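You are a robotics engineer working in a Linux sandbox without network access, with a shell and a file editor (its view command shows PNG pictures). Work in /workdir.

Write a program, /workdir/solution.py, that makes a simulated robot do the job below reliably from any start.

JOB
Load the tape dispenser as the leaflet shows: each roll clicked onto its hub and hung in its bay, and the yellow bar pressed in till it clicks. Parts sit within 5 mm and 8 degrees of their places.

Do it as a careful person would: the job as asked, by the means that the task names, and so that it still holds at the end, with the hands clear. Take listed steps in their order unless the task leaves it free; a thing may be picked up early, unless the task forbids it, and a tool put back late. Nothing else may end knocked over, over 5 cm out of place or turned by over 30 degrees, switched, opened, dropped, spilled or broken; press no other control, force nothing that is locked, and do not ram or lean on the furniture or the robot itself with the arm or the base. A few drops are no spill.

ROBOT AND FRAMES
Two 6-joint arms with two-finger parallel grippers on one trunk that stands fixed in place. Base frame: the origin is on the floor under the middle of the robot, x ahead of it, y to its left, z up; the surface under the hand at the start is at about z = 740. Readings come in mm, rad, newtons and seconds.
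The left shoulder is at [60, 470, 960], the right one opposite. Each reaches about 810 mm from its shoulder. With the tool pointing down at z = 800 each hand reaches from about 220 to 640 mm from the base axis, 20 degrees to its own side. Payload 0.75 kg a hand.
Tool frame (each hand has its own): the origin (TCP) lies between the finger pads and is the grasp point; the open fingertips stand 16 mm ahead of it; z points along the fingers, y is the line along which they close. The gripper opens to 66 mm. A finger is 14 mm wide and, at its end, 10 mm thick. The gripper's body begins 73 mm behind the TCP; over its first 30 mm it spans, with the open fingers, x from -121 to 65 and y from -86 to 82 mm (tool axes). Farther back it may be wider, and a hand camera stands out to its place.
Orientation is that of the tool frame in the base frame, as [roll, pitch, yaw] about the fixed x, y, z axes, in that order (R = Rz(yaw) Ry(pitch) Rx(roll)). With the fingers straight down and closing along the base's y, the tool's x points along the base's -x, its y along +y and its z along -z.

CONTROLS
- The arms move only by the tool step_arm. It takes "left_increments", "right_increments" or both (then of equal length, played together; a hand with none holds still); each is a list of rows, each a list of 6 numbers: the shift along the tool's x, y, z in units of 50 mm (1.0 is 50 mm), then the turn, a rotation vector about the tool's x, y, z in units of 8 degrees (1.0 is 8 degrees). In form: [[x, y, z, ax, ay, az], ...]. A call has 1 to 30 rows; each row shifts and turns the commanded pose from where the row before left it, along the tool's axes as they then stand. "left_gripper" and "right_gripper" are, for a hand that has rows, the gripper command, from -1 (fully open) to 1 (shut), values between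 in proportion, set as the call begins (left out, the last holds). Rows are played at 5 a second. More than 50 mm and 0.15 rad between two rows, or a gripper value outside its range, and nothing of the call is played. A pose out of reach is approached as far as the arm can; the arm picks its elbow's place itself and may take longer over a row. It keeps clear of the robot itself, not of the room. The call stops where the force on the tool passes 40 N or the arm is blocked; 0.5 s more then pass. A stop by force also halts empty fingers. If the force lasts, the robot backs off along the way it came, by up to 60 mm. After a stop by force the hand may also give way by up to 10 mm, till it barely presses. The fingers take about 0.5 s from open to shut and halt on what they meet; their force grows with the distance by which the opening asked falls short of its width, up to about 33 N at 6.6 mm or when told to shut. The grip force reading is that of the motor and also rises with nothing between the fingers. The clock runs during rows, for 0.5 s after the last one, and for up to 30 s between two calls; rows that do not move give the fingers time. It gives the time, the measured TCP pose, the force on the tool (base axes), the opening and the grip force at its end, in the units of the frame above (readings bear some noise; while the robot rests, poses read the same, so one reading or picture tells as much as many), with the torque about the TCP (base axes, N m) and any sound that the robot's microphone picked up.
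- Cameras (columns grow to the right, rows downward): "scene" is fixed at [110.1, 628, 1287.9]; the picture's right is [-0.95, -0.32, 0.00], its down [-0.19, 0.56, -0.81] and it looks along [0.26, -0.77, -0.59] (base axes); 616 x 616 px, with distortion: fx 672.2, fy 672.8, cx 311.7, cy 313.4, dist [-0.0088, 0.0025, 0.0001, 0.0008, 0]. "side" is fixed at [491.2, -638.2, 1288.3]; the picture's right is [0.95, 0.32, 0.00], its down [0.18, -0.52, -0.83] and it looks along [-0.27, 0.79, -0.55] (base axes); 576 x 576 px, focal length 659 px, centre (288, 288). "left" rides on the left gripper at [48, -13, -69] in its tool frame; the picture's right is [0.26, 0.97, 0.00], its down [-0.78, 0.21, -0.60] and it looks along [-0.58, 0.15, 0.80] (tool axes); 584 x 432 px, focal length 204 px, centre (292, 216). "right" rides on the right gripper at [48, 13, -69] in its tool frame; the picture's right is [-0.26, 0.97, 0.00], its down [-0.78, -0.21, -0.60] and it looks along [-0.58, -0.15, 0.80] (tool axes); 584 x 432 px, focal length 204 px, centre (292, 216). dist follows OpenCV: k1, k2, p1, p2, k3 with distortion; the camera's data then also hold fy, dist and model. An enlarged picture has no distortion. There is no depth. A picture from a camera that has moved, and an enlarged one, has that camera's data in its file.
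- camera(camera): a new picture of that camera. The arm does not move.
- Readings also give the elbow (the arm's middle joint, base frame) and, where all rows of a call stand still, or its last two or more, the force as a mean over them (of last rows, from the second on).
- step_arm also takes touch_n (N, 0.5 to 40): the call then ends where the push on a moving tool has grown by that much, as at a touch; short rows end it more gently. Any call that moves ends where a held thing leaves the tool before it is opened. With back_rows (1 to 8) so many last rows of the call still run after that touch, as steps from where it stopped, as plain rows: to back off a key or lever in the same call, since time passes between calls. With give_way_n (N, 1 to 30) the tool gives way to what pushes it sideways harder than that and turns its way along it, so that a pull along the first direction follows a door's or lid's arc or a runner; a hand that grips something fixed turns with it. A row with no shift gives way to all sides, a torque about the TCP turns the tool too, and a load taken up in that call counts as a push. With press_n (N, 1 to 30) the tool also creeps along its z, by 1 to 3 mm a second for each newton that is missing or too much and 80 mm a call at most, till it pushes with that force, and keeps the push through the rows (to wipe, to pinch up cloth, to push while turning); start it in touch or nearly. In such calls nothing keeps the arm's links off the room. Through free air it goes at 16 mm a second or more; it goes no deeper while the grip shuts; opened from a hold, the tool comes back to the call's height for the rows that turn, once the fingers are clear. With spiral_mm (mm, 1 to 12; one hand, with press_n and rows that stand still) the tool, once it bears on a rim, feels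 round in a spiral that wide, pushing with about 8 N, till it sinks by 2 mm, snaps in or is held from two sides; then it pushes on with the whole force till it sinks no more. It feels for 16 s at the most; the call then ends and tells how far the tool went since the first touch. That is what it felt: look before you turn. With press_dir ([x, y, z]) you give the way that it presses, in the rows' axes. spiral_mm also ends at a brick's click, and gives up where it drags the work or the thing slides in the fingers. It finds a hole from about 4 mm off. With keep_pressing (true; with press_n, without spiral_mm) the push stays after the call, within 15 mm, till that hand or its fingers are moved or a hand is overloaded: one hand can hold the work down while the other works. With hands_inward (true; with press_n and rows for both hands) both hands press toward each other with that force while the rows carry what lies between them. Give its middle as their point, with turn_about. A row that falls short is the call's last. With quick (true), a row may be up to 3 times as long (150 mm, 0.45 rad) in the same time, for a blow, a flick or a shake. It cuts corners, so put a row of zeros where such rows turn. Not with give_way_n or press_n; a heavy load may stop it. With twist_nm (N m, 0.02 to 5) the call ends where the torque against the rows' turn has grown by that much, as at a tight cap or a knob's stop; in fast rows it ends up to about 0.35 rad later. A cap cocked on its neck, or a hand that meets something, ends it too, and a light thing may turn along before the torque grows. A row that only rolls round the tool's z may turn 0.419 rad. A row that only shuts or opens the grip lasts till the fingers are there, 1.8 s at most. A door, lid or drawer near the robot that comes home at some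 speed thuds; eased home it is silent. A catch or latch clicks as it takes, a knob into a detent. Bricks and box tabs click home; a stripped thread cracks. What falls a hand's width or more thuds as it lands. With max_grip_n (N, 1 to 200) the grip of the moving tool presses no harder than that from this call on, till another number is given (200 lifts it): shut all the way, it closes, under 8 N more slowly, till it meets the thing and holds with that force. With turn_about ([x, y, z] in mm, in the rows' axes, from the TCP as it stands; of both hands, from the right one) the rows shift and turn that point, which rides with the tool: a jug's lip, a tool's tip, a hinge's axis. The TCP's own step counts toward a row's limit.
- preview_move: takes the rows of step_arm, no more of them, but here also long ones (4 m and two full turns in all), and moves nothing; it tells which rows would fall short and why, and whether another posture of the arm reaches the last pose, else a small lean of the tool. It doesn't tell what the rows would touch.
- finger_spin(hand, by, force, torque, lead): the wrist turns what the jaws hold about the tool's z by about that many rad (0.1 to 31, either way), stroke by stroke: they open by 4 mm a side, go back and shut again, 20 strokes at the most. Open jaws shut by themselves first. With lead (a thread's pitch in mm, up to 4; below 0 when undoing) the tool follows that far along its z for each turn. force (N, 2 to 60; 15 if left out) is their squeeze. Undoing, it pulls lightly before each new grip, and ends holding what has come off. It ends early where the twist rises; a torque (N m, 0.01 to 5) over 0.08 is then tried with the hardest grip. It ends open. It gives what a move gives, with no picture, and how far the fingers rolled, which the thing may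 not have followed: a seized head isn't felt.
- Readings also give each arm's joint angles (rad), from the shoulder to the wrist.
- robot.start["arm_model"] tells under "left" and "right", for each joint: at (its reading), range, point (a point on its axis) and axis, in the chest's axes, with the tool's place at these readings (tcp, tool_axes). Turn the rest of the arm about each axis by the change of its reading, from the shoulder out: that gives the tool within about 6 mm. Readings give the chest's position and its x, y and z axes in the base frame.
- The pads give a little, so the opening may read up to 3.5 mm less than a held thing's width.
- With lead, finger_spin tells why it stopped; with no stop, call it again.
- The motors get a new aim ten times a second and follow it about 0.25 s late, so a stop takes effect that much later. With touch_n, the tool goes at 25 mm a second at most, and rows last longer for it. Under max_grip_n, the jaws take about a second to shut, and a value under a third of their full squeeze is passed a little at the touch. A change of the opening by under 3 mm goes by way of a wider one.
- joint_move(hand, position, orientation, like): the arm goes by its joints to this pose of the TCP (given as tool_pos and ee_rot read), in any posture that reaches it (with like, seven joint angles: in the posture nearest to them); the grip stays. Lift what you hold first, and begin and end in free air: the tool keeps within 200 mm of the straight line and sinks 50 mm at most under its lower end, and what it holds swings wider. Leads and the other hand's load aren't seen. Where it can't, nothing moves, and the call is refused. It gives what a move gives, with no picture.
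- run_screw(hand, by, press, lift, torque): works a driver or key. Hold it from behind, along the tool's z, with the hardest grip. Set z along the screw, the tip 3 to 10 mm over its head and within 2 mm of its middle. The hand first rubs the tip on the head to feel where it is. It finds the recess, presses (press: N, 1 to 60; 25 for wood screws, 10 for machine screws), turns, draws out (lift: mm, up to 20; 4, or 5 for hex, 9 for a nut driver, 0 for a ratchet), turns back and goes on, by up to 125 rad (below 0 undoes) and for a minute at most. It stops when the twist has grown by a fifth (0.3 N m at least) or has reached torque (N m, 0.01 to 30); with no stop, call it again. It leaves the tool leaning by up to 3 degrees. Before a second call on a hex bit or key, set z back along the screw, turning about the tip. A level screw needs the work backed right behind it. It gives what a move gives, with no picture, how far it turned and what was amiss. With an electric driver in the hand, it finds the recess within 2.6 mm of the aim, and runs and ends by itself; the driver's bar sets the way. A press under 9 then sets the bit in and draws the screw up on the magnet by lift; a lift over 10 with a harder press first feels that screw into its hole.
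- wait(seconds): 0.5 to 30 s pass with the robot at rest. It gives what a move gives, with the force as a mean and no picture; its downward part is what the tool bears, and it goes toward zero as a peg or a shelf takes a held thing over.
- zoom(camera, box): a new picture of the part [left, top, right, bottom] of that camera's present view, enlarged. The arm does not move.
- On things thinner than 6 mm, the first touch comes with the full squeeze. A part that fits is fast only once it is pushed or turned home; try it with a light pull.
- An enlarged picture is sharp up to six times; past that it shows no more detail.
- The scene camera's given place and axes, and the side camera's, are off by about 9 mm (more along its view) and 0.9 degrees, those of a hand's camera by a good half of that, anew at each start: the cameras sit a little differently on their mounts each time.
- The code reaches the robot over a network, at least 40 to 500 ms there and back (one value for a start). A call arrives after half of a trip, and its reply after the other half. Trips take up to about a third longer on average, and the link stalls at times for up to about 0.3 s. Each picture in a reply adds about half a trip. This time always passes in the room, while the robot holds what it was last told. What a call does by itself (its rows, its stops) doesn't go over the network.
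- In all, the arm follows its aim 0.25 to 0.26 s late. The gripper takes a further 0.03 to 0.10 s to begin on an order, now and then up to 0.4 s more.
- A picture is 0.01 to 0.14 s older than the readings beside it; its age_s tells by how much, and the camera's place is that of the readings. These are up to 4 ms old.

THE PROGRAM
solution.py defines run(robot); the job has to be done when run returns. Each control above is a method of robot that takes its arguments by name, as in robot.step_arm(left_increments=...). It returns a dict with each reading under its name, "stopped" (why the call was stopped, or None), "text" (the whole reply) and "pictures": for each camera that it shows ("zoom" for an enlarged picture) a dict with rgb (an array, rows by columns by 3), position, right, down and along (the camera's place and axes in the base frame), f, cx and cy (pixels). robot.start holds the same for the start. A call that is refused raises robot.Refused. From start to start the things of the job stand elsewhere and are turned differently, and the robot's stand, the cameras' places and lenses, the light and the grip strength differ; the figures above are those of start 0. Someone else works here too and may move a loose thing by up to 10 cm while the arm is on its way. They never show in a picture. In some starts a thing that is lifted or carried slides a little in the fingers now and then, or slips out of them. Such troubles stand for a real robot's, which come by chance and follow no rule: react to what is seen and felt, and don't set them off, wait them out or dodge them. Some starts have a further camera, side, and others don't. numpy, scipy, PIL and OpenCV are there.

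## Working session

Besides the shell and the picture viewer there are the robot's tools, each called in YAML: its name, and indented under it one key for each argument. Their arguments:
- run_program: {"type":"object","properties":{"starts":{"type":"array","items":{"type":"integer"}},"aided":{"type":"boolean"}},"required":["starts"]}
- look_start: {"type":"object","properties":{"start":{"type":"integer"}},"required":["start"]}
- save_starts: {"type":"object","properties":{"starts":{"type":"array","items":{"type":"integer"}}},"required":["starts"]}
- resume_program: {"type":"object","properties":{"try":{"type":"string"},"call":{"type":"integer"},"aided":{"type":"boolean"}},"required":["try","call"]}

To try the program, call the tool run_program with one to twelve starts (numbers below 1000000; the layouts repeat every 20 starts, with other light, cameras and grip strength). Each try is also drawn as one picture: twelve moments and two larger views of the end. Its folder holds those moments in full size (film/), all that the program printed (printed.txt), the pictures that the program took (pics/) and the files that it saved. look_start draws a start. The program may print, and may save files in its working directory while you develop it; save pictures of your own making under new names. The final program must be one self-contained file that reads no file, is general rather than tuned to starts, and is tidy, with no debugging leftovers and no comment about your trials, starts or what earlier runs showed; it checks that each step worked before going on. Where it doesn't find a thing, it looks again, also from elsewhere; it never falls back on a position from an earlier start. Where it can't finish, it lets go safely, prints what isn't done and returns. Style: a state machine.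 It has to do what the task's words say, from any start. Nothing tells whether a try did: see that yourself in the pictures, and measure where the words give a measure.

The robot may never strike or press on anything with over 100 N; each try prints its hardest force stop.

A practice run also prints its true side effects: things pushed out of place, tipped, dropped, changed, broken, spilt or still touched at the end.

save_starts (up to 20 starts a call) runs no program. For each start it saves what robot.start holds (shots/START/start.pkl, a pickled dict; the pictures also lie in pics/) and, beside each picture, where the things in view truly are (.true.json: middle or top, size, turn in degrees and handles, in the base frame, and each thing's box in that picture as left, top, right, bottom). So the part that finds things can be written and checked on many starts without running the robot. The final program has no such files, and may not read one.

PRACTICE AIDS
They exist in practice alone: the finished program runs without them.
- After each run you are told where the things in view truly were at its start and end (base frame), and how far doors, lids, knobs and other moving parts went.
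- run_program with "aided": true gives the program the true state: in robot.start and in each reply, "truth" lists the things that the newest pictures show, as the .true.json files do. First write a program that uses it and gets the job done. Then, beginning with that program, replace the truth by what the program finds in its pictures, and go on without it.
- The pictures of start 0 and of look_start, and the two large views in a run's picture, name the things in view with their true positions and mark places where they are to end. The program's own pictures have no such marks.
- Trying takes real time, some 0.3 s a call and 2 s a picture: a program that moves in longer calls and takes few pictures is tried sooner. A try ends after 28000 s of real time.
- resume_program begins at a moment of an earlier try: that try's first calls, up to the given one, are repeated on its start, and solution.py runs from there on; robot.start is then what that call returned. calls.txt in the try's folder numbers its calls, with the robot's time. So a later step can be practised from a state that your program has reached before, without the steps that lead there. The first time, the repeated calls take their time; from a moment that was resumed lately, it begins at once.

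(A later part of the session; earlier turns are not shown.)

```bash
cd /workdir; cat src/80_job.py src/90_run.py
```

```text
# ---------------------------------------------------------------- the job

# Points to look at in turn, measured from the dispenser.
LOOKOUTS = ((10, -50), (30, 50), (90, -90), (90, 90), (-50, -150), (-50, 150), (60, -190), (60, 190),
            (-80, -20), (-80, 20))
MOST_STEPS, MOST_SETBACKS, MOST_FUMBLES, MOST_SLIDES = 160, 24, 3, 3


class Job:
    """The state machine. Each state is a method that returns the name of the next state.

    begin, survey (with rethink and examine) find the parts. review then chooses each step from what has been
    seen, heard and felt: pick (after make_room, if need be), hand_over, put_down, set_bar, press_bar, set_hub,
    set_roll, press_roll, hang_reel, and at last finish. A setback in any state leads to recover and a new survey,
    and too many of them to give_up.
    """

    def __init__(self, robot):
        self.robot = robot
        self.arms = [Arm(side, robot.start) for side in ('left', 'right')]
        self.dispenser = Dispenser()
        self.bar = Bar(self.dispenser)
        self.bays = [Bay('white', 'narrow', 49, 24, (WHITE, BLUE), self.dispenser, -36.5, 1),
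                     Bay('kraft', 'wide', 51, 36, (KRAFT, RED), self.dispenser, 30.5, -1)]
        self.things = [self.dispenser, self.bar]
        self.things += [thing for bay in self.bays for thing in (bay.stand, bay.hub, bay.roll, bay.reel)]
        fingers = Thing('fingers', None, [], FLIPS)
        self.world = World(self.arms, self.things + [fingers])
        self.room = Room(self.world, self.arms, self.things)
        self.eyes = Eyes(robot, self.world, self.room, fingers)
        self.motion = Motion(robot, self.world, self.room, self.arms)
        self.parked = {arm: arm.solve(move(340, 400 * arm.outward, 1080) @ DOWN)[0] for arm in self.arms}
        self.planner = Planner(self.world, self.room, self.arms, self.parked)
        self.state, self.steps, self.setbacks, self.fumbles = 'begin', 0, 0, 0
        self.unseen, self.doubtful, self.looks, self.inspected = self.parts(), [], 0, False
        self.bay, self.part, self.attempt = None, None, None
        self.home, self.bar_clicked, self.bar_presses, self.slides = set(), False, 0, 0

    def run(self):
        while self.state:
            self.steps += 1
            if self.steps > MOST_STEPS or self.setbacks > MOST_SETBACKS:
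                self.state = 'give_up'
            self.take_stock()
            try:
                self.state = getattr(self, self.state)()
            except self.troubles() as trouble:
                print('Setback: %s.' % trouble)
                self.state, self.setbacks = 'recover', self.setbacks + 1

    def troubles(self):
        return Setback, self.robot.Refused, np.linalg.LinAlgError

    # ------------------------------------------------------------ how things stand

    def parts(self):
        return [self.dispenser] + [thing for bay in self.bays for thing in bay.parts] + [self.bar]

    def offset(self, thing, base, seat):
        """Where a thing's middle lies from its seat on another thing, in the seat's axes, and its tilt there."""
        if thing.pose is None or thing.holder or base.pose is None:
            return np.full(3, math.inf), math.inf
        pose = inv(self.world.pose(base) @ seat) @ self.world.pose(thing)
        return carry(pose, thing.shape.middle) - thing.shape.middle, angle_between(pose[:3, 2], UP)

    def bar_height(self):
        """How far the bar, standing in its sockets, has yet to go down; infinite if it is elsewhere."""
        shift, tilt = self.offset(self.bar, self.dispenser, self.bar.seat())
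        return shift[2] if norm(shift[:2]) < 6 and tilt < 0.12 and -5 < shift[2] < PEG_LENGTH - 1 else math.inf

    def roll_height(self, bay):
        """How far the roll, sitting on its hub, has yet to go down; infinite if it is elsewhere."""
        shift, tilt = self.offset(bay.roll, bay.hub, move(z=FLANGE_HIGH))
        return shift[2] if norm(shift[:2]) < 7 and tilt < 0.25 and -4 < shift[2] < bay.roll.width + 3 else math.inf

    def is_on_stand(self, bay):
        shift, tilt = self.offset(bay.parts[0], bay.stand, move(z=AXLE_END))
        return norm(shift[:2]) < 25 and abs(shift[2]) < 7 and tilt < 0.12

    def find_stands(self):
        """A stand is under its hub as first seen, and for as long as the hub is upright at that height."""
        for bay in self.bays:
            if bay.hub.pose is not None and (bay.stand.pose is None or self.is_on_stand(bay)):
                self.world.put(bay.stand, move(*self.world.pose(bay.hub)[:2, 3], TABLE), 3 * np.array(RESTING))
        if all(bay.stand.pose is not None for bay in self.bays):
            self.room.mark_out([bay.stand for bay in self.bays])

    def join(self, bay):
        self.world.put(bay.reel, self.world.pose(bay.hub), RESTING if self.is_on_stand(bay) else GRASPED)
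        bay.regroup()

    def take_stock(self):
        """Note which parts are home. Such a part counts as home until it pops out or is seen well off its seat."""
        if self.motion.popped:
            self.motion.popped, self.bar_clicked, self.bar_presses = False, False, 0
            self.home.discard(self.bar)
        for part in [self.bar] + [bay.reel for bay in self.bays]:
            shift, tilt = self.offset(part, self.dispenser, part.seat())
            if part in self.home:
                is_home = norm(shift) < 13 and tilt < 0.2
            elif part is self.bar:
                is_home = self.bar_height() < 3 and (self.bar_clicked or self.bar_presses > 2)
            else:
                is_home = abs(shift[0]) < 4.5 and norm(shift) < 7 and tilt < 0.12
            if is_home:
                self.home.add(part)
                self.world.put(part, self.world.pose(self.dispenser) @ part.seat(), GRASPED)
            else:
                self.home.discard(part)
        self.dispenser.riders = [thing for thing in self.things
                                 if thing in self.home or thing is self.bar and self.bar_height() < math.inf]

    def can_place(self, arm):
        if arm.way is not self.part.ways[0]:
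            return False
        worth = self.planner.best_place(arm, self.part)[0]
        if worth > 0.25:
            return True
        other = max(self.planner.best_holds(self.planner.other(arm), self.part))[0]
        return worth > min(0.4 * other, other)

    # ------------------------------------------------------------ small steps

    def park(self, arm):
        if not self.planner.is_parked(arm):
            self.motion.travel(arm, self.parked[arm])

    def see(self, arm, *things):
        for thing in self.eyes.look(arm, things):
            raise Setback('the %s is not where it was' % thing.name)

    def glance(self, arm, gap, thing, pose):
        """Where the hand or its load hides a thing from a pose, look at the thing from beside that pose."""
        def merit(place):
            reach = self.planner.rate(arm, gap, place, UP, 0)[0]
            return min(self.eyes.showing(arm, thing, place), 0.55, 2 * reach) - norm(place[:3, 3] - pose[:3, 3]) / 600
        if self.eyes.showing(arm, thing, pose) < 1.5 * ENOUGH_SHOWING:
            places = [move(*point) @ pose for r in (45, 80) for point in circle(r, 25, 12)]
            self.motion.travel(arm, self.planner.entry(arm, gap, max(places, key=merit), UP, 0))
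            self.see(arm, thing)

    def approach(self, arm, gap, goal, things, stops, back=UP, depth=STAND_OFF):
        """Come at goal() from its back, looking at the things from the stand-off and from each stop."""
        self.attempt = goal()
        self.glance(arm, gap, things[0], shifted(goal(), back, depth))
        self.motion.travel(arm, self.planner.entry(arm, gap, goal(), back, depth))
        arm.way_out = back, self.world.tool(arm)[:3, 3] @ back
        for distance in (depth, *stops):
            if distance < depth:
                self.motion.glide(arm, shifted(goal(), back, distance))
            before = goal()
            self.see(arm, *things)
            if norm(arm.gap(before, goal()) * (1, 1, 1, 60, 60, 60)) > 6 + distance / 7:
                raise Setback('the %s has been moved' % things[0].name)

    def leave(self, arm):
        """Back out to the stand-off, veering toward the shoulder where the arm would be at full stretch."""
        if arm.way_out:
            (back, level), tool = arm.way_out, self.world.tool(arm)
            goal = shifted(tool, back, level - tool[:3, 3] @ back)
            inward = (arm.shoulder - goal[:3, 3]) / norm(arm.shoulder - goal[:3, 3])
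            excess = arm.overreach(goal @ inv(tool) @ arm.pose(arm.q)) + 15
            self.motion.glide(arm, shifted(goal, inward, max(excess, 0)), 20.0, 8.0)
            arm.way_out = None

    def lift(self, arm):
        """Lift the load; where something overhangs it, first draw it out sideways."""
        points = carry(self.world.pose(arm.load), arm.load.shape.hull)

        def merit(shift):
            gaps = [self.room.leeway(arm.load, points + shift + UP * height) for height in range(2, 60, 6)]
            return min(3, *gaps) - norm(shift) / 10
        shift = max([np.zeros(3)] + [np.array(point) for r in (6, 12, 20) for point in circle(r, 2, 12)], key=merit)
        if shift.any() and points[:, 2].min() < TABLE + 8:
            self.motion.glide(arm, move(*shift) @ self.world.tool(arm), 10.0)
        arm.way_out = UP, self.world.tool(arm)[2, 3] + STAND_OFF
        self.leave(arm)

    def grasp(self, arm, gap, part, way, flip, how):
        grip = way.grip(flip, *how)

        def goal():
            return self.world.pose(part) @ grip
        self.motion.grip(arm, way.width + SPARE)
        self.approach(arm, gap, goal, [part], (26,), (self.world.pose(part) @ way.at(how[1]))[:3, 2])
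        self.motion.settle(arm, goal(), 1.7)
        self.motion.grip(arm, 0)
        if not way.width - 5 < arm.opening < way.width + 4:
            raise Setback('the %s is not between the fingers' % part.name)
        self.world.put(part, self.world.tool(arm) @ inv(way.grip(flip, *how[:3])), GRASPED, arm)
        arm.load, arm.way, arm.hold, self.fumbles = part, way, arm.opening, 0

    def bring(self, stops):
        """Carry the held part to its base. Returns the arm and the function that gives the tool's goal."""
        part, arm = self.part, self.part.holder
        self.park(self.planner.other(arm))
        there = self.planner.best_place(arm, part)[1]
        gap = self.planner.checker(arm, arm.way.width + 13, touching=[part.base])

        def goal():
            return self.world.pose(part.base) @ part.goal(inv(self.world.in_hand(part)), there)
        self.approach(arm, gap, goal, [part.base, part], stops, UP, part.stand_off)
        return arm, goal

    def release(self, arm):
        thing, arm.load = arm.load, None
        if thing.holder is arm:
            self.world.put(thing, self.world.pose(thing), GRASPED)
        self.motion.grip(arm, min(arm.opening + 13, WIDE_OPEN))

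    def push(self, thing, opening, goal, force):
        """Press a thing onto its base with the fingertips, at the best goal(flip, lean, around). True at a click."""
        planner = self.planner
        gaps = {arm: planner.checker(arm, opening, touching=[thing, thing.base]) for arm in self.arms}

        def merit(choice, lean, around):
            arm, flip = choice
            worth = planner.rate(arm, gaps[arm], goal(flip, lean, around))[0]
            return worth - 0.3 * abs(lean) - 0.1 * planner.is_parked(arm)
        _, (arm, flip), how = optimise(merit, itertools.product(self.arms, FLIPS), [(-0.8, 0.8), AROUND], 14)
        self.park(planner.other(arm))
        self.motion.grip(arm, opening)
        clicks = self.motion.clicks
        self.approach(arm, gaps[arm], lambda: goal(flip, *how), [thing], (20,))
        self.motion.settle(arm, shifted(goal(flip, *how), UP, 4), 2.0)
        self.motion.step(arm, shifted(goal(flip, *how), UP, -1), 3.0, free=False)
        clicked = self.motion.clicks > clicks or self.motion.press(arm, force, 15)
        self.leave(arm)
        self.world.loosen(thing, GRASPED)
        self.see(arm, thing.base, thing)
        return clicked

    def lay_down(self, arm):
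        """Set the load on a free patch of the table, the right way up if the grip allows it, and let go."""
        if arm.load is None:
            return
        part, room, planner = arm.load, self.room, self.planner
        gap, hold = planner.checker(arm, arm.opening + 13, touching=[part]), inv(self.world.in_hand(part))
        rests = [part.shape.laid(turn(0, angle)) for angle in degrees(0, 180, 90, 270)]

        def lying(k, x, y, yaw, spin):
            return move(x, y, TABLE + 1) @ turn(2, yaw) @ rests[k] @ turn(2, spin * part.round)

        def merit(k, *how):
            pose = lying(k, *how)
            worth = min(planner.rate(arm, gap, pose @ hold)[0], room.leeway(part, carry(pose, part.shape.hull)) / 40)
            return worth * (1, 0.8, 0.4, 0.4)[k] / (1 + abs(how[1]) / 600) if worth > 0 else worth
        patch = [(room.front + 65, room.back - 65), (room.right + 130, room.left - 55)]
        _, k, how = optimise(merit, range(4), patch + [AROUND, AROUND])
        goal = lying(k, *how) @ hold
        self.park(planner.other(arm))
        self.motion.travel(arm, planner.entry(arm, gap, goal))
        arm.way_out = UP, self.world.tool(arm)[2, 3]
        for height in np.linspace(STAND_OFF, 0, 8)[1:]:
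            if self.motion.step(arm, shifted(goal, UP, height)) > 5 and arm.is_propped():
                break
        self.release(arm)

    # ------------------------------------------------------------ states that look and decide

    def begin(self):
        for arm in self.arms:
            arm.calibrated = self.eyes.calibrate(arm, self.eyes.view(arm, self.robot.start['pictures'][arm.side]))
        return 'survey'

    def survey(self):
        """Look from high above, each time from another place, until every part has been seen."""
        if self.looks == 2 * len(LOOKOUTS):
            return 'give_up'
        middle = World.MIDDLE if self.dispenser.pose is None else self.world.pose(self.dispenser)
        count, self.looks = self.looks + self.fumbles, self.looks + 1
        arm = self.arms[(1 + count + count // len(LOOKOUTS)) % 2]
        arm = arm if arm.load is None else self.planner.other(arm)
        self.park(self.planner.other(arm))
        self.motion.travel(arm, self.planner.viewpoint(arm, middle[:3, 3] + (*LOOKOUTS[count % len(LOOKOUTS)], 0), 420))
        view = self.eyes.snap(arm)
        arm.calibrated = arm.calibrated or self.eyes.calibrate(arm, view)
        for thing in self.parts():
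            if thing.holder is None and self.spot(arm, view, thing):
                self.unseen, arm.placed = [other for other in self.unseen if other is not thing], True
                self.find_stands()
        if self.unseen or not all(each.placed for each in self.arms):
            return 'rethink' if self.looks % 5 == 0 else 'survey'
        return 'examine' if self.doubtful else 'review'

    def rethink(self):
        """A lost reel may have come apart: look by turns for the reel and for its hub and roll."""
        bay = self.bay
        if bay and self.part is bay.reel and set(bay.parts) & set(self.unseen):
            old = bay.parts
            bay.regroup()
            self.unseen, self.doubtful = ([thing for thing in things if thing not in old] + bay.parts
                                          for things in (self.unseen, self.doubtful))
        return 'survey'

    def spot(self, arm, view, thing):
        """Look for a thing where it was, and then everywhere. True if it was seen."""
        in_sight = thing.pose is not None and self.eyes.showing(arm, thing) > 2 * ENOUGH_SHOWING
        if in_sight and not self.eyes.look(arm, [thing]):
            return True
        if thing not in self.unseen:
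            return False
        if thing.tumbles and self.looks > 3 and thing not in self.doubtful:
            self.doubtful.append(thing)
        return self.eyes.detect(arm, view, thing, thing in self.doubtful)

    def examine(self):
        """A part that may have fallen or been upset gets a look from close by, from the nearer arm first."""
        part = self.doubtful[0]
        middle = carry(self.world.pose(part), part.shape.middle)
        if part not in self.dispenser.riders:
            for arm in sorted(self.arms, key=lambda each: norm(middle - each.shoulder)):
                self.park(self.planner.other(arm))
                self.motion.travel(arm, self.planner.viewpoint(arm, middle, 270))
                if self.eyes.examine(arm, part):
                    self.eyes.look(arm, [part.base])
                    break
            else:
                part.pose, self.unseen = None, [part]
                return 'survey'
        self.doubtful.remove(part)
        return 'examine' if self.doubtful else 'review'

    def review(self):
        """Choose the next step from where the parts have been seen, in the leaflet's order."""
        self.looks, arm = 0, next((arm for arm in self.arms if arm.load), None)
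        if arm:
            if self.fumbles >= MOST_FUMBLES:
                return 'put_down'
            self.see(arm, self.part)
            return self.part.placing if self.can_place(arm) else 'hand_over'
        self.bay = bay = next((bay for bay in self.bays if bay.reel not in self.home), None)
        for each in self.bays:
            if each.hub in each.parts and not self.is_on_stand(each):
                if self.roll_height(each) < 2.5:
                    self.join(each)
                elif self.fumbles < MOST_FUMBLES or each is bay and self.bar in self.home:
                    self.part = each.hub
                    return 'pick'
        if self.bar not in self.home:
            self.part = self.bar
            return 'press_bar' if self.bar_height() < math.inf and self.bar_presses < 4 else 'pick'
        if bay is None:
            return 'finish'
        self.part = bay.parts[-1]
        return 'press_roll' if self.roll_height(bay) < math.inf else 'pick'

    def recover(self):
        """After a setback, keep only what is firmly held, back out, and look at everything anew."""
        self.planner.failures += [] if self.attempt is None else [self.attempt]
        self.attempt = None
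        for arm in self.arms:
            if arm.has_lost_load():
                if arm.load.holder is arm:
                    arm.load.pose = arm.load.holder = None
                arm.load = None
        self.unseen = [thing for thing in self.parts() if thing.holder is None]
        self.doubtful = [thing for thing in self.unseen if thing is self.part or thing in self.doubtful]
        for arm in sorted(self.arms, key=lambda each: each.asked):
            if arm.load is None:
                self.motion.grip(arm, arm.asked or min(arm.opening + 13, WIDE_OPEN))
        for arm in self.arms:
            try:
                self.leave(arm)
            finally:
                arm.way_out = None
        self.fumbles += 1
        return 'survey'

    def finish(self):
        if not self.inspected:
            self.unseen, self.part, self.inspected = self.parts(), None, True
            return 'survey'
        for arm in self.arms:
            self.park(arm)
        print('The dispenser is loaded.')

    def give_up(self):
        """Lay down what is held, lift the hands clear and say what is left."""
        for arm in self.arms:
            for action in (self.leave, self.lay_down, self.lay_down, self.leave, self.park):
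                try:
                    action(arm)
                except self.troubles() as trouble:
                    print('Setback: %s.' % trouble)
        left = [] if self.bar in self.home else ['the bar is not known to be pressed in']
        left += ['the %s is not hung' % bay.roll.name for bay in self.bays if bay.reel not in self.home]
        print('Not done: %s.' % '; '.join(left or ['the last check']))

    # ------------------------------------------------------------ states that handle any part

    def pick(self):
        part = self.part
        worth, arm, *grip = self.planner.best_grip(part)
        if worth < CRAMPED and not self.dispenser.riders and self.slides < MOST_SLIDES:
            self.slides += 1
            self.dispenser.slide = self.planner.best_slide(self.dispenser, part, max(worth + 0.1, 0))
            if self.dispenser.slide:
                return 'make_room'
        self.park(self.planner.other(arm))
        self.grasp(arm, self.planner.checker(arm, grip[0].width + SPARE, touching=[part]), part, *grip)
        self.lift(arm)
        return 'review'

    def make_room(self):
        """Slide the dispenser a little by its post, away from a bar that no hand can get at."""
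        world, dispenser = self.world, self.dispenser
        _, arm, *grip = self.planner.best_grip(dispenser)
        self.park(self.planner.other(arm))
        self.grasp(arm, self.planner.checker(arm, grip[0].width + SPARE, touching=[dispenser]), dispenser, *grip)
        start, arm.load = aligned(world.pose(dispenser), 2, UP), None
        start[2, 3] = TABLE
        world.put(dispenser, start, SHIFTED)
        shift = self.motion.drag(arm, start[:3, 1] * dispenser.slide)
        dispenser.slid += shift @ start[:3, 1]
        world.put(dispenser, move(*shift[:2]) @ start, SHIFTED)
        self.motion.grip(arm, arm.opening + 13)
        self.leave(arm)
        self.see(arm, dispenser)
        return 'review'

    def hand_over(self):
        """The other hand takes the part in the way that lets it be placed."""
        planner, part, way, giver = self.planner, self.part, self.part.ways[0], self.part.holder
        taker, held = planner.other(giver), inv(self.world.in_hand(part))
        holds = sorted(planner.best_holds(taker, part), reverse=True)
        giving = planner.checker(giver, giver.opening, carry(inv(held), part.shape.hull), [part])
        taking = planner.checker(taker, way.width + SPARE, touching=[part])

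        def poses(hold, x, y, z, heading, rise, roll, where):
            take = from_angles((x, y, z), (roll, -rise, heading * taker.outward)) @ turn(1, -math.pi / 2)
            offered = take @ inv(way.grip(*hold[1:], where))
            return offered @ held, take, (offered @ way.at(where))[:3, 2]

        def merit(hold, *how):
            give, take, back = poses(hold, *how)
            worth, q = planner.rate(giver, giving, give, -give[:3, 2], 50)
            balls = self.room.arm_balls(giver, give, giver.q if q is None else q, giver.opening)
            other = planner.rate(taker, lambda *at: taking(*at, balls), take, back)[0]
            if min(worth, other) <= 0:
                return min(worth, other) + 0.1 * (worth + other) - 0.2
            return min(worth, other) + 0.1 * (worth + other - give[2, 2] + 1) + (1080 - how[2]) / 2000
        space = [(self.room.front + 80, self.room.back - 80), (-250, 250), (900, 1080)]
        worth, hold, how = optimise(merit, [hold for hold in holds if hold[0] > holds[0][0] - 0.2],
                                    space + [(1.2, 3.0), (0, 1.0), AROUND, AROUND], 28)
        if worth <= 0:
            return 'put_down'
        give = poses(hold, *how)[0]
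        self.park(taker)
        self.motion.travel(giver, planner.entry(giver, giving, give, UP, 0))
        self.see(giver, part)
        balls = self.room.arm_balls(giver, self.world.tool(giver), giver.q, giver.opening)
        self.grasp(taker, lambda *at: taking(*at, balls), part, way, hold[1], (hold[2], how[-1]))
        taker.way_out, giver.way_out = None, (-give[:3, 2], 50 - self.world.tool(giver)[:3, 3] @ give[:3, 2])
        self.release(giver)
        self.leave(giver)
        return 'review'

    def put_down(self):
        """Where a hold is of no use, lay the part down and start afresh."""
        self.lay_down(self.part.holder)
        return 'recover'

    # ------------------------------------------------------------ states that fit the bar

    def set_bar(self):
        self.bar_clicked, self.bar_presses = False, 0
        arm, goal = self.bring((38, 20))
        clicks = self.motion.clicks
        self.motion.lower(arm, shifted(goal(), UP, 1), PEG_LENGTH - 1)
        self.bar_clicked = self.motion.clicks > clicks or self.motion.press(arm, 24, 8)
        if not self.bar_clicked:
            self.see(arm, self.dispenser)
        self.release(arm)
        self.leave(arm)
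        self.see(arm, self.dispenser, self.bar)
        return 'review'

    def press_bar(self):
        """Press on the bar's middle, and if that gives no click, over each peg."""
        along = (0, -PEG_X, PEG_X)[self.bar_presses % 3]

        def goal(flip, lean, around):
            return self.world.pose(self.bar) @ move(along, 0, BAR_HEIGHT + 2) @ turn(2, around) @ pinch(lean, flip)
        self.bar_clicked = self.push(self.bar, 2.0, goal, 30)
        self.bar_presses += 1
        return 'review'

    # ------------------------------------------------------------ states that fit a roll

    def set_hub(self):
        """Put a fallen hub back, with its axle in the hole of its stand."""
        arm, goal = self.bring((38,))
        self.motion.lower(arm, goal(), FLANGE_LOW - 1)
        self.release(arm)
        self.leave(arm)
        self.see(arm, self.part)
        return 'review'

    def set_roll(self):
        """Lower the roll over its hub as far as the fingers allow, and let it slide on."""
        bay, roll = self.bay, self.bay.roll
        arm, goal = self.bring((38,))
        depth = FLANGE_HIGH + roll.width - (inv(self.world.pose(bay.hub)) @ goal() @ self.world.in_hand(roll))[2, 3]
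        bay.clicks, bay.presses = self.motion.clicks, 0
        self.motion.lower(arm, goal(), depth)
        self.see(arm, bay.hub)
        self.release(arm)
        self.world.put(roll, self.world.pose(bay.hub) @ move(z=FLANGE_HIGH + 4), (1, 1, 5, 0.03, 0.03, 0.03))
        self.leave(arm)
        self.see(arm, bay.hub, roll)
        return 'review'

    def press_roll(self):
        """Both fingertips press on the roll, as near to the hub's axis as the opening allows."""
        bay = self.bay

        def goal(flip, lean, around):
            return aligned(self.world.pose(bay.roll), 2, UP) @ turn(2, around) @ bay.roll.thumbs(lean, flip)
        if self.motion.clicks == bay.clicks:
            self.push(bay.roll, WIDE_OPEN, goal, 30)
        bay.presses += 1
        if self.roll_height(bay) < 2.5 and (self.motion.clicks > bay.clicks or bay.presses > 2):
            self.join(bay)
        bay.clicks = self.motion.clicks
        return 'review'

    def hang_reel(self):
        reel = self.part
        depth = WALL_TOP - SEAT_Z + reel.radius - 2
        arm, goal = self.bring((depth + 12,))
        self.motion.lower(arm, goal(), depth)
        self.motion.press(arm, 6, 5)
        if self.world.tool(arm)[2, 3] < goal()[2, 3] - 4.5:
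            raise Setback('the %s finds no support in its bay' % reel.name)
        self.release(arm)
        self.leave(arm)
        self.see(arm, self.dispenser, reel)
        return 'review'


def run(robot):
    Job(robot).run()
```

```bash
cd /workdir; cat src/10_geometry.py src/40_arm.py
```

```text
"""Load the tape dispenser: press the bar in, click each roll onto its hub and hang it in its bay.

The hand cameras fit known shapes to their pictures. A Kalman filter turns these fits into the
places of the parts and the errors of the arms, and a state machine (class Job) does the work.
Lengths are in mm and angles in rad. A pose is a 4 x 4 matrix; a twist is a shift and a rotation vector.
"""
import copy
import functools
import itertools
import math

import cv2
import numpy as np
from scipy.spatial.distance import cdist

TABLE = 740.0
UP = np.array([0.0, 0.0, 1.0])
DOWN = np.diag([-1.0, 1.0, -1.0, 1.0])
RANDOM = np.random.default_rng(0)


# ---------------------------------------------------------------- poses

def move(x=0.0, y=0.0, z=0.0):
    pose = np.eye(4)
    pose[:3, 3] = x, y, z
    return pose


def turn(axis, angle):
    i, j = (axis + 1) % 3, (axis + 2) % 3
    pose = np.eye(4)
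    pose[i, i] = pose[j, j] = math.cos(angle)
    pose[j, i] = math.sin(angle)
    pose[i, j] = -pose[j, i]
    return pose


def inv(pose):
    back = np.eye(4)
    back[:3, :3] = pose[:3, :3].T
    back[:3, 3] = -pose[:3, 3] @ pose[:3, :3]
    return back


def carry(pose, points):
    return np.asarray(points, float) @ pose[:3, :3].T + pose[:3, 3]


def from_twist(twist):
    pose = move(*twist[:3])
    pose[:3, :3] = cv2.Rodrigues(np.array(twist[3:], float))[0]
    return pose


def to_twist(pose):
    spin = np.array([pose[2, 1] - pose[1, 2], pose[0, 2] - pose[2, 0], pose[1, 0] - pose[0, 1]]) / 2
    sine = math.sqrt(spin @ spin)
    angle = math.atan2(sine, (pose[0, 0] + pose[1, 1] + pose[2, 2] - 1) / 2)
    return np.concatenate([pose[:3, 3], spin * (angle / sine if sine > 1e-12 else 1.0)])


def from_angles(position, angles):
    return move(*position) @ turn(2, angles[2]) @ turn(1, angles[1]) @ turn(0, angles[0])


def to_angles(pose):
    return [math.atan2(pose[2, 1], pose[2, 2]), math.atan2(-pose[2, 0], math.hypot(pose[0, 0], pose[1, 0])),
            math.atan2(pose[1, 0], pose[0, 0])]


def norm(vectors):
    return np.sqrt(np.square(vectors).sum(-1))


def angle_between(a, b):
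    return math.atan2(norm(np.cross(a, b)), np.dot(a, b))


def aligned(pose, axis, direction):
    """The pose, turned about its origin by the least that lays one of its axes along a direction."""
    spin = np.cross(pose[:3, axis], direction)
    spin *= angle_between(pose[:3, axis], direction) / max(norm(spin), 1e-12)
    return pose @ from_twist([0, 0, 0, *(spin @ pose[:3, :3])])


def shifted(pose, direction, distance):
    return move(*(np.asarray(direction) * distance)) @ pose


def about(point, rotation):
    return move(*point) @ rotation @ inv(move(*point))


def degrees(*angles):
    return [math.radians(angle) for angle in angles]


# ---------------------------------------------------------------- the arms

def camera_pose(picture):
    left, _, right = np.linalg.svd(np.array([picture['right'], picture['down'], picture['along']], float).T)
    pose = move(*picture['position'])
    pose[:3, :3] = left @ right
    return pose


class Arm:
    """One arm as its motors read it. Joint angles are kept unmirrored, the same for both arms."""

    LIMITS = np.array([(-3.05, 3.05), (-1.81, 1.22), (0.04, 3.1), (-3.05, 3.05), (-1.83, 2.19), (-3.05, 3.05)])
    DROOP = np.array([0.0, -0.022, -0.008, 0.0, -0.002, 0.0])
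    DROOPS = (-0.003, -0.036, -0.022, -0.007, -0.01, -0.007), (0.003, -0.008, -0.002, 0.007, 0.004, 0.007)
    PLAY = np.array([0.0045, 0.014, 0.006, 0.003, 0.0015, 0.002])
    STIFFNESS = np.array([50, 265, 227, 20, 60, 15])
    AXES = (2, 1, 1, 0, 1, 0)
    UPPER, FORE, HAND = (59.55, 0.0, 300.0), 300.0, 199.7
    LINKS = (move(), move(), move(*UPPER) @ turn(1, -math.pi / 2), move(FORE), move(), move())
    FLANGE = move(HAND) @ turn(1, math.pi / 2)
    REACH = norm(UPPER) + FORE

    def __init__(self, side, start):
        self.side, self.outward = side, 1 if side == 'left' else -1
        self.signs = np.array([-self.outward, 1, 1, -self.outward, 1, -self.outward])
        self.shoulder = np.add(start['chest position'], start['arm_model'][side]['point'][1]).round()
        self.read(start)
        self.mount = inv(self.pose(self.q)) @ camera_pose(start['pictures'][side])
        self.droop, self.play, self.aim, self.looked_from = self.DROOP, self.PLAY, self.q + self.DROOP, self.q
        self.whole, self.calibrated, self.placed = None, False, False
        self.load, self.way, self.hold, self.asked, self.way_out = None, None, 0.0, self.opening, None

    def read(self, reply):
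        """Take in a reply; the reading of the tool's pose sharpens the coarser joint readings."""
        q = np.delete(reply[self.side + '_joint angles'], 2) * self.signs
        weights = np.array([7, 7, 7, 1200, 1200, 1200])
        slopes = self.slopes(self.pose, q) * weights[:, None]
        tool = from_angles(reply[self.side + '_tool_pos'], reply[self.side + '_ee_rot'])
        error = self.gap(self.pose(q), tool) * weights
        self.q = q + np.linalg.solve(slopes.T @ slopes + np.eye(6) * 1200 ** 2, slopes.T @ error)
        self.opening, self.force = reply[self.side + '_opening'], np.array(reply[self.side + '_force'])

    def has_lost_load(self):
        return self.load is not None and self.opening < self.hold - 6

    def is_propped(self):
        """True if something pushes the tool up by more than the joints' friction can explain."""
        return self.force[2] > 6.5

    @staticmethod
    def gap(pose, goal):
        """Shift and turn from one pose to another, in base axes."""
        return np.concatenate([goal[:3, 3] - pose[:3, 3], to_twist(goal @ inv(pose))[3:]])

    def slopes(self, model, q):
        here = model(q)
        return np.array([self.gap(here, model(q + step)) for step in np.eye(6) * 1e-5]).T / 1e-5

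    def levers(self):
        """The torque (N m) that each joint gives for one newton at the tool along each base axis."""
        return self.slopes(self.pose, self.q)[:3] / 1000

    def frames(self, q):
        frames = [move(*self.shoulder)]
        for link, axis, angle in zip(self.LINKS, self.AXES, q):
            frames.append(frames[-1] @ link @ turn(axis, angle))
        return frames[1:] + [frames[-1] @ self.FLANGE]

    def pose(self, q):
        return self.frames(q)[-1]

    def weight(self, q):
        """Roughly the torque of the arm's own weight on each joint (N m)."""
        frames = self.frames(q)
        masses = [(1, 0.0094, frames[2][:3, 3]), (2, 0.0069, frames[3][:3, 3]),
                  (5, 0.0083, carry(frames[6], (-15, 0, -90)))]
        torques = np.zeros(6)
        for j, (frame, axis) in enumerate(zip(frames, self.AXES)):
            lever = sum(force * (point - frame[:3, 3]) for last, force, point in masses if j <= last)
            torques[j] = frame[0, axis] * lever[1] - frame[1, axis] * lever[0]
        return torques

    def overreach(self, pose):
        return norm(pose[:3, 3] - self.HAND * pose[:3, 2] - self.shoulder) - self.REACH

    def solve(self, pose):
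        """Both sets of joint angles that give this pose; none if it is out of reach."""
        wrist = pose[:3, 3] - self.HAND * pose[:3, 2] - self.shoulder
        span, upper = norm(wrist), norm(self.UPPER)
        if not 10 < span < self.REACH - 0.1:
            return []
        heading, rise = math.atan2(wrist[1], wrist[0]), math.asin(wrist[2] / span)
        at_shoulder = math.acos((upper ** 2 + span ** 2 - self.FORE ** 2) / (2 * upper * span))
        pitch = math.acos((self.FORE ** 2 + span ** 2 - upper ** 2) / (2 * self.FORE * span)) - rise
        shoulder = math.pi / 2 - rise - at_shoulder - math.atan2(self.UPPER[0], self.UPPER[2])
        m = (turn(1, -pitch) @ turn(2, -heading) @ pose)[:3, :3] @ self.FLANGE[:3, :3].T
        return [np.array([heading, shoulder, pitch - shoulder + math.pi / 2, math.atan2(s * m[1, 0], -s * m[2, 0]),
                          s * math.acos(min(1.0, max(-1.0, m[0, 0]))), math.atan2(s * m[0, 1], s * m[0, 2])])
                for s in (1, -1)]

    def margin(self, q):
        """How far the joint that is nearest to a limit is from it."""
        return np.minimum(q - self.LIMITS[:, 0], self.LIMITS[:, 1] - q).min()

    def ease(self, q):
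        """1 well inside the arm's range, 0 or less at a joint limit, at full stretch or with the wrist straight."""
        upper = norm(self.UPPER)
        bend = q[2] - math.atan2(self.UPPER[0], self.UPPER[2])
        span = math.sqrt(upper ** 2 + self.FORE ** 2 + 2 * upper * self.FORE * math.cos(bend))
        return min(1.0, (self.margin(q) - 0.05) / 0.25, (self.REACH - 3 - span) / 30, (abs(q[4]) - 0.2) / 0.4)


# ---------------------------------------------------------------- what is known of the world

class Thing:
    """Something in sight: its pose is in the base frame or, while an arm holds it, in that arm's tool frame.

    rests are its stable poses over the table, the usual one first; yaws and spins are the turns to search by
    colour and by outline. tumbles are all the attitudes it may have after a fall, twins the poses that look alike.
    riders are the things that sit on it and go where it goes.
    """

    def __init__(self, name, shape, rests, yaws=(0.0,), spins=(0.0,), tumbles=(), twins=()):
        self.name, self.shape, self.rests, self.yaws, self.spins = name, shape, rests, yaws, spins
        self.tumbles, self.twins = [shape.laid(rotation) for rotation in tumbles], twins
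        self.pose, self.holder, self.riders, self.round = None, None, [], len(yaws) == 1

    def variances(self, spread):
        return (np.array(spread) * [1, 1, 1, 1, 1, 0.01 if self.round else 1]) ** 2

    def is_edge_on(self, pose):
        """At such a pose in a camera's frame, all circles of a round thing fit any straight edge."""
        middle = carry(pose, self.shape.middle)
        return self.round and abs(middle @ pose[:3, 2]) < 0.15 * norm(middle)


class World:
    """Kalman filter over the errors of both arms and the poses of the things."""

    BASE, OFFSET, SAG, LOCAL, MOUNT = (slice(6 * k, 6 * k + 6) for k in range(5))
    LOCAL_SPREAD = np.array([1.2, 1.2, 1.2, 0.006, 0.006, 0.006])
    ARM_SPREAD = np.concatenate([(4, 4, 8, 0.01, 0.01, 0.01), [0.025] * 6, (1e-4, 0.002, 0.004, 0.012, 0.012, 0.012),
                                 LOCAL_SPREAD, (4, 4, 8, 0.007, 0.007, 0.007)])
    MIDDLE = move(400, 50, TABLE)

    def __init__(self, arms, things):
        sizes = [30] * len(arms) + [6] * len(things)
        self.at = dict(zip(arms + things, np.split(np.arange(sum(sizes)), np.cumsum(sizes))))
        self.state = np.zeros(sum(sizes))
        self.covariance = np.diag(np.concatenate([self.ARM_SPREAD] * len(arms) + [np.ones(6 * len(things))]) ** 2)

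    def tool(self, arm, q=None, state=None):
        """Where the tool truly is at these joint readings."""
        q = arm.q if q is None else q
        errors = (self.state if state is None else state)[self.at[arm]]
        bent = arm.pose(q + errors[self.OFFSET] + errors[self.SAG] * arm.weight(q))
        return self.MIDDLE @ from_twist(errors[self.BASE]) @ inv(self.MIDDLE) @ bent @ from_twist(errors[self.LOCAL])

    def mount(self, arm, state=None):
        return arm.mount @ from_twist((self.state if state is None else state)[self.at[arm]][self.MOUNT])

    def camera(self, arm, state=None):
        return self.tool(arm, state=state) @ self.mount(arm, state)

    def pose(self, thing, state=None):
        pose = thing.pose @ from_twist((self.state if state is None else state)[self.at[thing]])
        return pose if thing.holder is None else self.tool(thing.holder, state=state) @ pose

    def in_hand(self, thing):
        return thing.pose @ from_twist(self.state[self.at[thing]])

    def joints(self, arm, goal, near, rounds=3):
        """The joint readings, nearest to those given, at which the tool is truly at the goal."""
        q = near
        for _ in range(rounds):
            options = arm.solve(goal @ inv(self.tool(arm, q)) @ arm.pose(q))
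            if not options:
                return None
            q = min(options, key=lambda option: np.abs(option - near).sum())
        return q

    def put(self, thing, pose, spread, holder=None):
        """Start afresh on a thing, from a pose in the base frame."""
        thing.pose, thing.holder = pose if holder is None else inv(self.tool(holder)) @ pose, holder
        at = self.at[thing]
        self.state[at] = self.covariance[at, :] = self.covariance[:, at] = 0
        self.loosen(thing, spread)

    def loosen(self, thing, spread):
        at = self.at[thing]
        self.covariance[at, at] += thing.variances(spread)

    def drift(self, arm):
        """The part of an arm's error that no model explains changes as the arm moves."""
        kept = math.exp(-norm(arm.q - arm.looked_from) / 2.0 - 0.005)
        at, arm.looked_from = self.at[arm][self.LOCAL], arm.q
        self.state[at] *= kept
        self.covariance[at, :] *= kept
        self.covariance[:, at] *= kept
        self.covariance[at, at] += (1 - kept ** 2) * self.LOCAL_SPREAD ** 2

    def linearise(self, arm, thing, state):
        """The thing's pose in the arm's camera frame, and how it depends on the state."""
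        def seen(at_state):
            return inv(self.camera(arm, at_state)) @ self.pose(thing, at_state)
        pose, slopes = seen(state), np.zeros((6, len(state)))
        for i in np.concatenate([self.at[owner] for owner in {arm, thing, thing.holder or arm}]):
            nudged = state.copy()
            nudged[i] += 1e-5
            slopes[:, i] = to_twist(inv(pose) @ seen(nudged)) / 1e-5
        return pose, slopes

    def expect(self, arm, thing):
        pose, slopes = self.linearise(arm, thing, self.state)
        return pose, slopes @ self.covariance @ slopes.T

    def update(self, arm, thing, fit, gate=math.inf):
        """Take in a fit, unless it disagrees with what is known by more than the gate allows."""
        ray = inv(fit.pose)[:3, 3] - thing.shape.middle
        noise = fit.covariance * 2 + np.diag([0.15] * 3 + [0.002] * 3) ** 2
        noise[:3, :3] += np.outer(ray, ray) * 0.005 ** 2
        state = self.state
        for _ in range(3):
            pose, slopes = self.linearise(arm, thing, state)
            difference = to_twist(inv(pose) @ fit.pose) + fit.measured + slopes @ (state - self.state)
            if thing.round:
                difference[5] = 0
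            weight = np.linalg.inv(slopes @ self.covariance @ slopes.T + noise)
            gain = self.covariance @ slopes.T @ weight
            state = self.state + gain @ difference
        if difference @ weight @ difference > gate:
            return False
        self.state = state
        self.covariance -= gain @ slopes @ self.covariance
        self.covariance = (self.covariance + self.covariance.T) / 2
        return True
```

```bash
cd /workdir; cat dev/stress.py; cat dev/dbg.py; cat tools/s.sh tools/f.sh tools/t.sh; cat tools/ed.py
```

```text
# stress.py PART NPARTS kinds... : repeats logged tracking fits on degraded pictures
exec(open('/workdir/dev/runlog.py').read())
import collections
d=pickle.load(open('/workdir/shots/0/start.pkl','rb'))
class R: start=d
J=Job(R); TH={t.name:t for t in J.things}
rng=np.random.default_rng(1)
def degrade(rgb,kind):
    x=np.float32(rgb)
    if kind=='dark': x=x*0.25+rng.normal(size=x.shape)*1.0
    if kind=='bright': x=x*1.7
    if kind=='glare': x=x*2.3
    if kind=='warm': x=x*(1.3,1,0.72)
    if kind=='cold': x=x*(0.72,1,1.3)
    if kind=='green': x=x*(0.8,1.15,0.8)
    if kind=='pink': x=x*(1.15,0.8,1.15)
    if kind=='blur': x=cv2.GaussianBlur(x,(0,0),2.2)
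    if kind=='grain': x=x+rng.normal(size=x.shape)*9
    if kind=='haze': x=x*0.65+60
    return np.clip(np.rint(x),0,255).astype(np.uint8)
def cases(run):
    LOG,pics=runlog(run); whole={h:f'/workdir/runs/{run}/pics/000_{h}.png' for h in('left','right')}
    for e in LOG:
        if e[0]=='call' and e[2]=='camera': whole[e[3]['camera']]=pics[e[1]]
        if e[0]=='fit' and e[7]: yield run,e,pics[e[1]],whole[e[2]]
if __name__=='__main__':
    cv2.setNumThreads(1)
    kinds=sys.argv[2:]; N=int(sys.argv[1])
    C=[c for r in ['036_start52','036_start55','036_start56','038_start58','038_start61','038_start62'] for c in cases(r)]
    C=[C[i] for i in np.random.default_rng(0).permutation(len(C))[:N]]
    for kind in kinds:
        bad=[];dev=[];t0=time.time()
        for run,e,pf,wf in C:
            p=readpic(pf); p['rgb']=degrade(p['rgb'],kind); g=colour_gains({'rgb':degrade(readpic(wf)['rgb'],kind)})
            v=View(p,g); t=TH[e[3]]; bl=list(zip([hand_shape(o) for o in e[8]]+[TH[n].shape for n in e[11]],e[10]))
            f=best_fit(v,t.shape.held() if e[9] else t.shape,e[4],e[5],bl)
            px=np.sqrt(np.mean((f.slopes@to_twist(inv(f.pose)@e[6]))**2)) if f.quality else 99
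            dev.append(px)
            if not f.good or px>2.5 or (not f.sure and f.share>.8): bad.append('%s/%d %s%s e%.2f c%.2f sh%.2f px%.1f%s'%(run[-2:],e[1],e[3],'*'*e[9],getattr(f,'edge',0),getattr(f,'colour',0),f.share,px,'' if f.good else ' REJ'))
        print(kind,'bad',len(bad),'of',len(C),'rej',sum('REJ' in b for b in bad),'median px %.2f'%np.median(dev),'%.0fs'%(time.time()-t0)); print('   '+'\n   '.join(bad[:10]),flush=True)

# ======== development hooks ========
import pickle, time, traceback, base64, zlib, io, os
np.set_printoptions(precision=1, suppress=True, linewidth=200)
LOG = []; OUT = open('log.txt', 'w'); D6 = np.array([1, 1, 1, 57.3, 57.3, 57.3])
def say(*a, loud=False):
    print(PROXY.n, *a, file=OUT, flush=True)
    if loud: print(PROXY.n, *a)
class Proxy:
    def __init__(s): s.n = 0; s.truth = {}; s.pic = None
    def bind(s, robot): s.robot = robot; s.start = robot.start; s.Refused = robot.Refused
    def __getattr__(s, name):
        f = getattr(s.robot, name)
        def call(**kw):
            s.n += 1
            try: r = f(**kw)
            except s.Refused as e: s.n -= 1; say('  ! refused', name, e); raise
            for t in r.get('truth') or []: s.truth[t['name']] = t
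            if r.get('pictures'): s.pic = list(r['pictures'].values())[0]
            extra = [l for l in r['text'].split('\n') if not l.startswith(('time', 'left', 'right', 'chest', 'truth', 'stops so far')) and name not in ('camera', 'zoom')]
            if r['stopped'] or extra: say('  !', name, r['stopped'], extra)
            LOG.append(('call', s.n, name, kw, {k: v for k, v in r.items() if k not in ('pictures', 'truth')}))
            return r
        return call
PROXY = Proxy()
def wrap(cls, name):
    def deco(f):
        old = getattr(cls, name)
        setattr(cls, name, lambda self, *a, **k: f(old, self, *a, **k))
    return deco
CUR = {}
def paint(view, shape, Z, bl, col):
    if CUR.get('view') is not view:
        CUR['view'] = view; CUR['im'] = np.clip(view.rgb[..., ::-1], 0, 255).astype(np.uint8).copy()
    for u in Outline(view, shape, Z, bl, 500).pixels: cv2.circle(CUR['im'], tuple(np.round(u * 16).astype(int)), 8, col, -1, cv2.LINE_AA, 4)
    os.makedirs('ov', exist_ok=True); cv2.imwrite('ov/%03d.jpg' % PROXY.n, CUR['im'], [1, 92])
_best = best_fit
def best_fit(view, shape, expected, cov, bl):
    f = _best(view, shape, expected, cov, bl); CUR['fit'] = (f, expected, cov, bl)
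    if not f.sure or CUR.get('detect'): say('    fit e%.2f c%.2f sh%.2f' % (getattr(f, 'edge', 0), getattr(f, 'colour', 0), f.share))
    if CUR.get('detect'): paint(view, shape, f.pose, bl, (0, 255, 0) if f.sure else (255, 0, 255))
    return f
@wrap(Eyes, 'track')
def _(old, s, arm, view, thing):
    CUR['fit'] = None; ok = old(s, arm, view, thing)
    if CUR['fit'] is None: say('  track', arm.side[0], thing.name, 'no fit'); return ok
    f, ex, cov, bl = CUR['fit']
    say('  track', arm.side[0], thing.name, ok, 'e%.2f c%.2f sh%.2f' % (getattr(f, 'edge', 0), getattr(f, 'colour', 0), f.share), to_twist(inv(ex) @ f.pose) * D6, 'sd', np.sqrt(np.diag(f.covariance)) * D6 if hasattr(f, 'covariance') else '')
    paint(view, thing.shape, f.pose, bl, (0, 255, 255) if ok else (255, 0, 255))
    LOG.append(('fit', PROXY.n, arm.side, thing.name, ex, cov, f.pose, ok, [a.opening for a in s.arms], bool(thing.holder), [Z for _, Z in bl], [t.name for t in s.things if t is not thing and t.pose is not None], view.gains))
    return ok
@wrap(Eyes, 'detect')
def _(old, s, arm, view, thing, *a, **k):
    CUR['detect'] = 1; ok = old(s, arm, view, thing, *a, **k); CUR['detect'] = 0
    say('  detect', arm.side[0], thing.name, ok, where(s.world, thing) if ok else '')
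    return ok
def where(w, t): T = w.pose(t); return '%s %s' % (carry(T, t.shape.middle), np.degrees(to_angles(T)))
@wrap(Eyes, 'examine')
def _(old, s, arm, thing):
    CUR['detect'] = 1; ok = old(s, arm, thing); CUR['detect'] = 0
    say('  examine', arm.side[0], thing.name, ok, where(s.world, thing) if ok else ''); return ok
@wrap(Motion, 'step')
def _(old, s, arm, goal, *a, **k):
    p0 = s.world.tool(arm)[:3, 3]
    try: return old(s, arm, goal, *a, **k)
    finally: say('    step', arm.side[0], goal[:3, 3] - p0, 'miss', arm.gap(goal, s.world.tool(arm)) * D6, 'F', arm.force, arm.opening)
@wrap(Motion, 'play')
def _(old, s, arm, *a, **k):
    try: return old(s, arm, *a, **k)
    finally:
        if CUR.get('press'): say('    press', s.world.tool(arm)[:3, 3], 'F', arm.force)
@wrap(Motion, 'press')
def _(old, s, *a, **k):
    CUR['press'] = 1
    try: return old(s, *a, **k)
    finally: CUR['press'] = 0
@wrap(Motion, 'drag')
def _(old, s, *a, **k):
    CUR['press'] = 1
    try: return old(s, *a, **k)
    finally: CUR['press'] = 0
@wrap(Motion, 'travel')
def _(old, s, arm, goal, *a, **k):
    n = PROXY.n; r = old(s, arm, goal, *a, **k)
    say('   travel', arm.side[0], PROXY.n - n, 'calls', np.round(goal, 2).tolist(), 'miss', (arm.q - goal) * 1e3, 'tool', s.world.tool(arm)[:3, 3]); return r
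@wrap(Motion, 'grip')
def _(old, s, arm, opening, *a, **k):
    r = old(s, arm, opening, *a, **k); say('   grip', arm.side[0], round(opening, 1), '->', arm.opening); return r
class Pk(pickle.Pickler):
    def persistent_id(s, o):
        if o is PROXY: return 'robot'
        if isinstance(o, type) and o.__name__ in ('Job', 'Arm', 'Thing', 'World', 'Eyes', 'Room', 'Motion', 'Planner', 'Bay', 'Shape', 'View', 'Fit', 'Bar', 'Dispenser', 'Roll', 'Reel', 'Way', 'Hub'): return o.__name__
class Upk(pickle.Unpickler):
    def persistent_load(s, k): return PROXY if k == 'robot' else globals()[k]
def _view_state(v): return {k: x for k, x in v.__dict__.items() if k in ('f', 'centre', 'size', 'gains')}
View.__getstate__ = _view_state
def checkpoint(job):
    b = io.BytesIO(); Pk(b).dump((PROXY.n, job)); os.makedirs('ck', exist_ok=True)
    open('ck/%03d_%s.pkl' % (PROXY.n, job.state), 'wb').write(zlib.compress(b.getvalue()))
NAMES = {'dispenser': 'tape dispenser', 'white roll': 'double-sided tape roll', 'kraft roll': 'kraft tape roll', 'narrow hub': 'narrow hub', 'wide hub': 'wide hub', 'bar': 'tape rest bar', 'white reel': 'narrow hub', 'kraft reel': 'wide hub'}
def report(job):
    for t in job.things:
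        tr = PROXY.truth.get(NAMES.get(t.name))
        if t.pose is not None and t.name in NAMES:
            T = job.world.pose(t); say('  is', t.name, t.holder and t.holder.side, carry(T, t.shape.middle), np.degrees(to_angles(T)), 'truth', tr and (tr['centre'], tr.get('yaw'), tr.get('tilt')))
def hook_state(name):
    @wrap(Job, name)
    def _(old, s):
        if name == 'review':
            try: return old(s)
            except Setback as e: say('SETBACK', name, e); raise
        checkpoint(s); t = time.process_time(); say('STATE', name, loud=LOUD)
        try: return old(s)
        except Exception as e: say('SETBACK', name, e); raise
        finally: say('  cpu %.0f' % (time.process_time() - t), getattr(s, 'note', '') or ''); s.note = None; report(s)
RESUME = None; LOUD = False
def patch(job): pass
@wrap(Eyes, 'calibrate')
def _(old, s, arm, view):
    ok = old(s, arm, view); f = CUR['fit'][0]
    say('  fingers', arm.side[0], ok, 'e%.2f c%.2f' % (getattr(f, 'edge', 0), getattr(f, 'colour', 0)), s.world.state[s.world.at[arm]][24:] * D6); return ok
_optimise = optimise
def optimise(*a, **k):
    r = _optimise(*a, **k); c = r[1] if isinstance(r[1], tuple) else (r[1],)
    say('   plan %.2f %s %s' % (r[0], ''.join(x.side[0] if hasattr(x, 'side') else 'w%d ' % x.width if hasattr(x, 'width') else '' if getattr(x, 'ndim', 0) else str(round(x)) for x in c), np.round(r[2], 2).tolist())); return r
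def run(robot):
    PROXY.bind(robot)
    for name in STATES:
        if hasattr(Job, name): hook_state(name)
    try:
        if RESUME:
            PROXY.n, job = Upk(io.BytesIO(zlib.decompress(base64.b64decode(RESUME)))).load()
        else: job = Job(PROXY)
        patch(job); job.run()
    except Exception: say(traceback.format_exc(), loud=True)
    finally: pickle.dump(LOG, open('log.pkl', 'wb'))
STATES = 'begin recover give_up survey examine review pick make_room put_down set_bar press_bar set_roll press_roll hand_over hang_reel finish set_hub rethink'.split()
class Stop(Exception): pass
def upgrade(job):
    for t in job.things + [job.eyes.fingers]: t.riders = getattr(t, 'riders', [])
    job.motion.popped = getattr(job.motion, 'popped', False)
def stop_at(*names):
    for name in names:
        setattr(Job, name, lambda s: say('STOP'))
#!/bin/bash
# compact view of a run's log
for r in "$@"; do echo "== $r"; grep -E 'STATE|SETBACK| !|False|  fit |detect|fingers' runs/$r/log.txt | grep -v "None \['heard: snap'\]" | grep -v "None \['stops so far" | sed -E 's/ sd \[.*//; s/ +/ /g' | awk '/STATE/{printf "%s%s:%s ", (p?"":""), $1,$3; p=1; next} {if(p)print ""; p=0; print}' | cut -c1-200 | head -${N:-60}; echo; done
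#!/bin/bash
# f.sh RUN from to [keep 'is' pattern]
grep -v "stops so far" /workdir/runs/$1/log.txt | sed -E 's/ +/ /g; s/ sd \[.*//' | awk -v a=$2 -v b=$3 -v k="${4:-NONE}" '$1>=a && $1<=b && ($2!="is" || $0~k) && $2!="cpu"' | cut -c1-${W:-170} | head -${N:-50}
#!/bin/bash
# t.sh RUN from to NAME : story of one thing
grep -E "STATE|SETB|INJECT|heard|(is|detect .|examine .|track .) $4|plan .*w[0-9]" /workdir/runs/$1/log.txt | awk -v a=$2 -v b=$3 '$1>=a && $1<=b' | sed -E 's/ +/ /g; s/ sd \[.*//; s/ None / /; s/\.[0-9]? / /g; s/\.[0-9]?\]/]/g; s/\.0([,)])/\1/g' | awk '/STATE/{printf "%s:%s ", $1,$3; next} $2=="is"{k=$0; sub(/^[0-9]+ /,"",k); if(k==last)next; last=k} {print}' | cut -c1-${W:-150} | head -${N:-50}
def sub(p,a,b,n=1):
    p='/workdir/'+p; s=open(p).read(); assert s.count(a)>=1,(p,a); s=s.replace(a,b) if n==0 else s.replace(a,b,n); open(p,'w').write(s)
def between(p,a,b,new):
    p='/workdir/'+p; s=open(p).read(); i=s.index(a); j=s.index(b,i); open(p,'w').write(s[:i]+new+s[j:])
```

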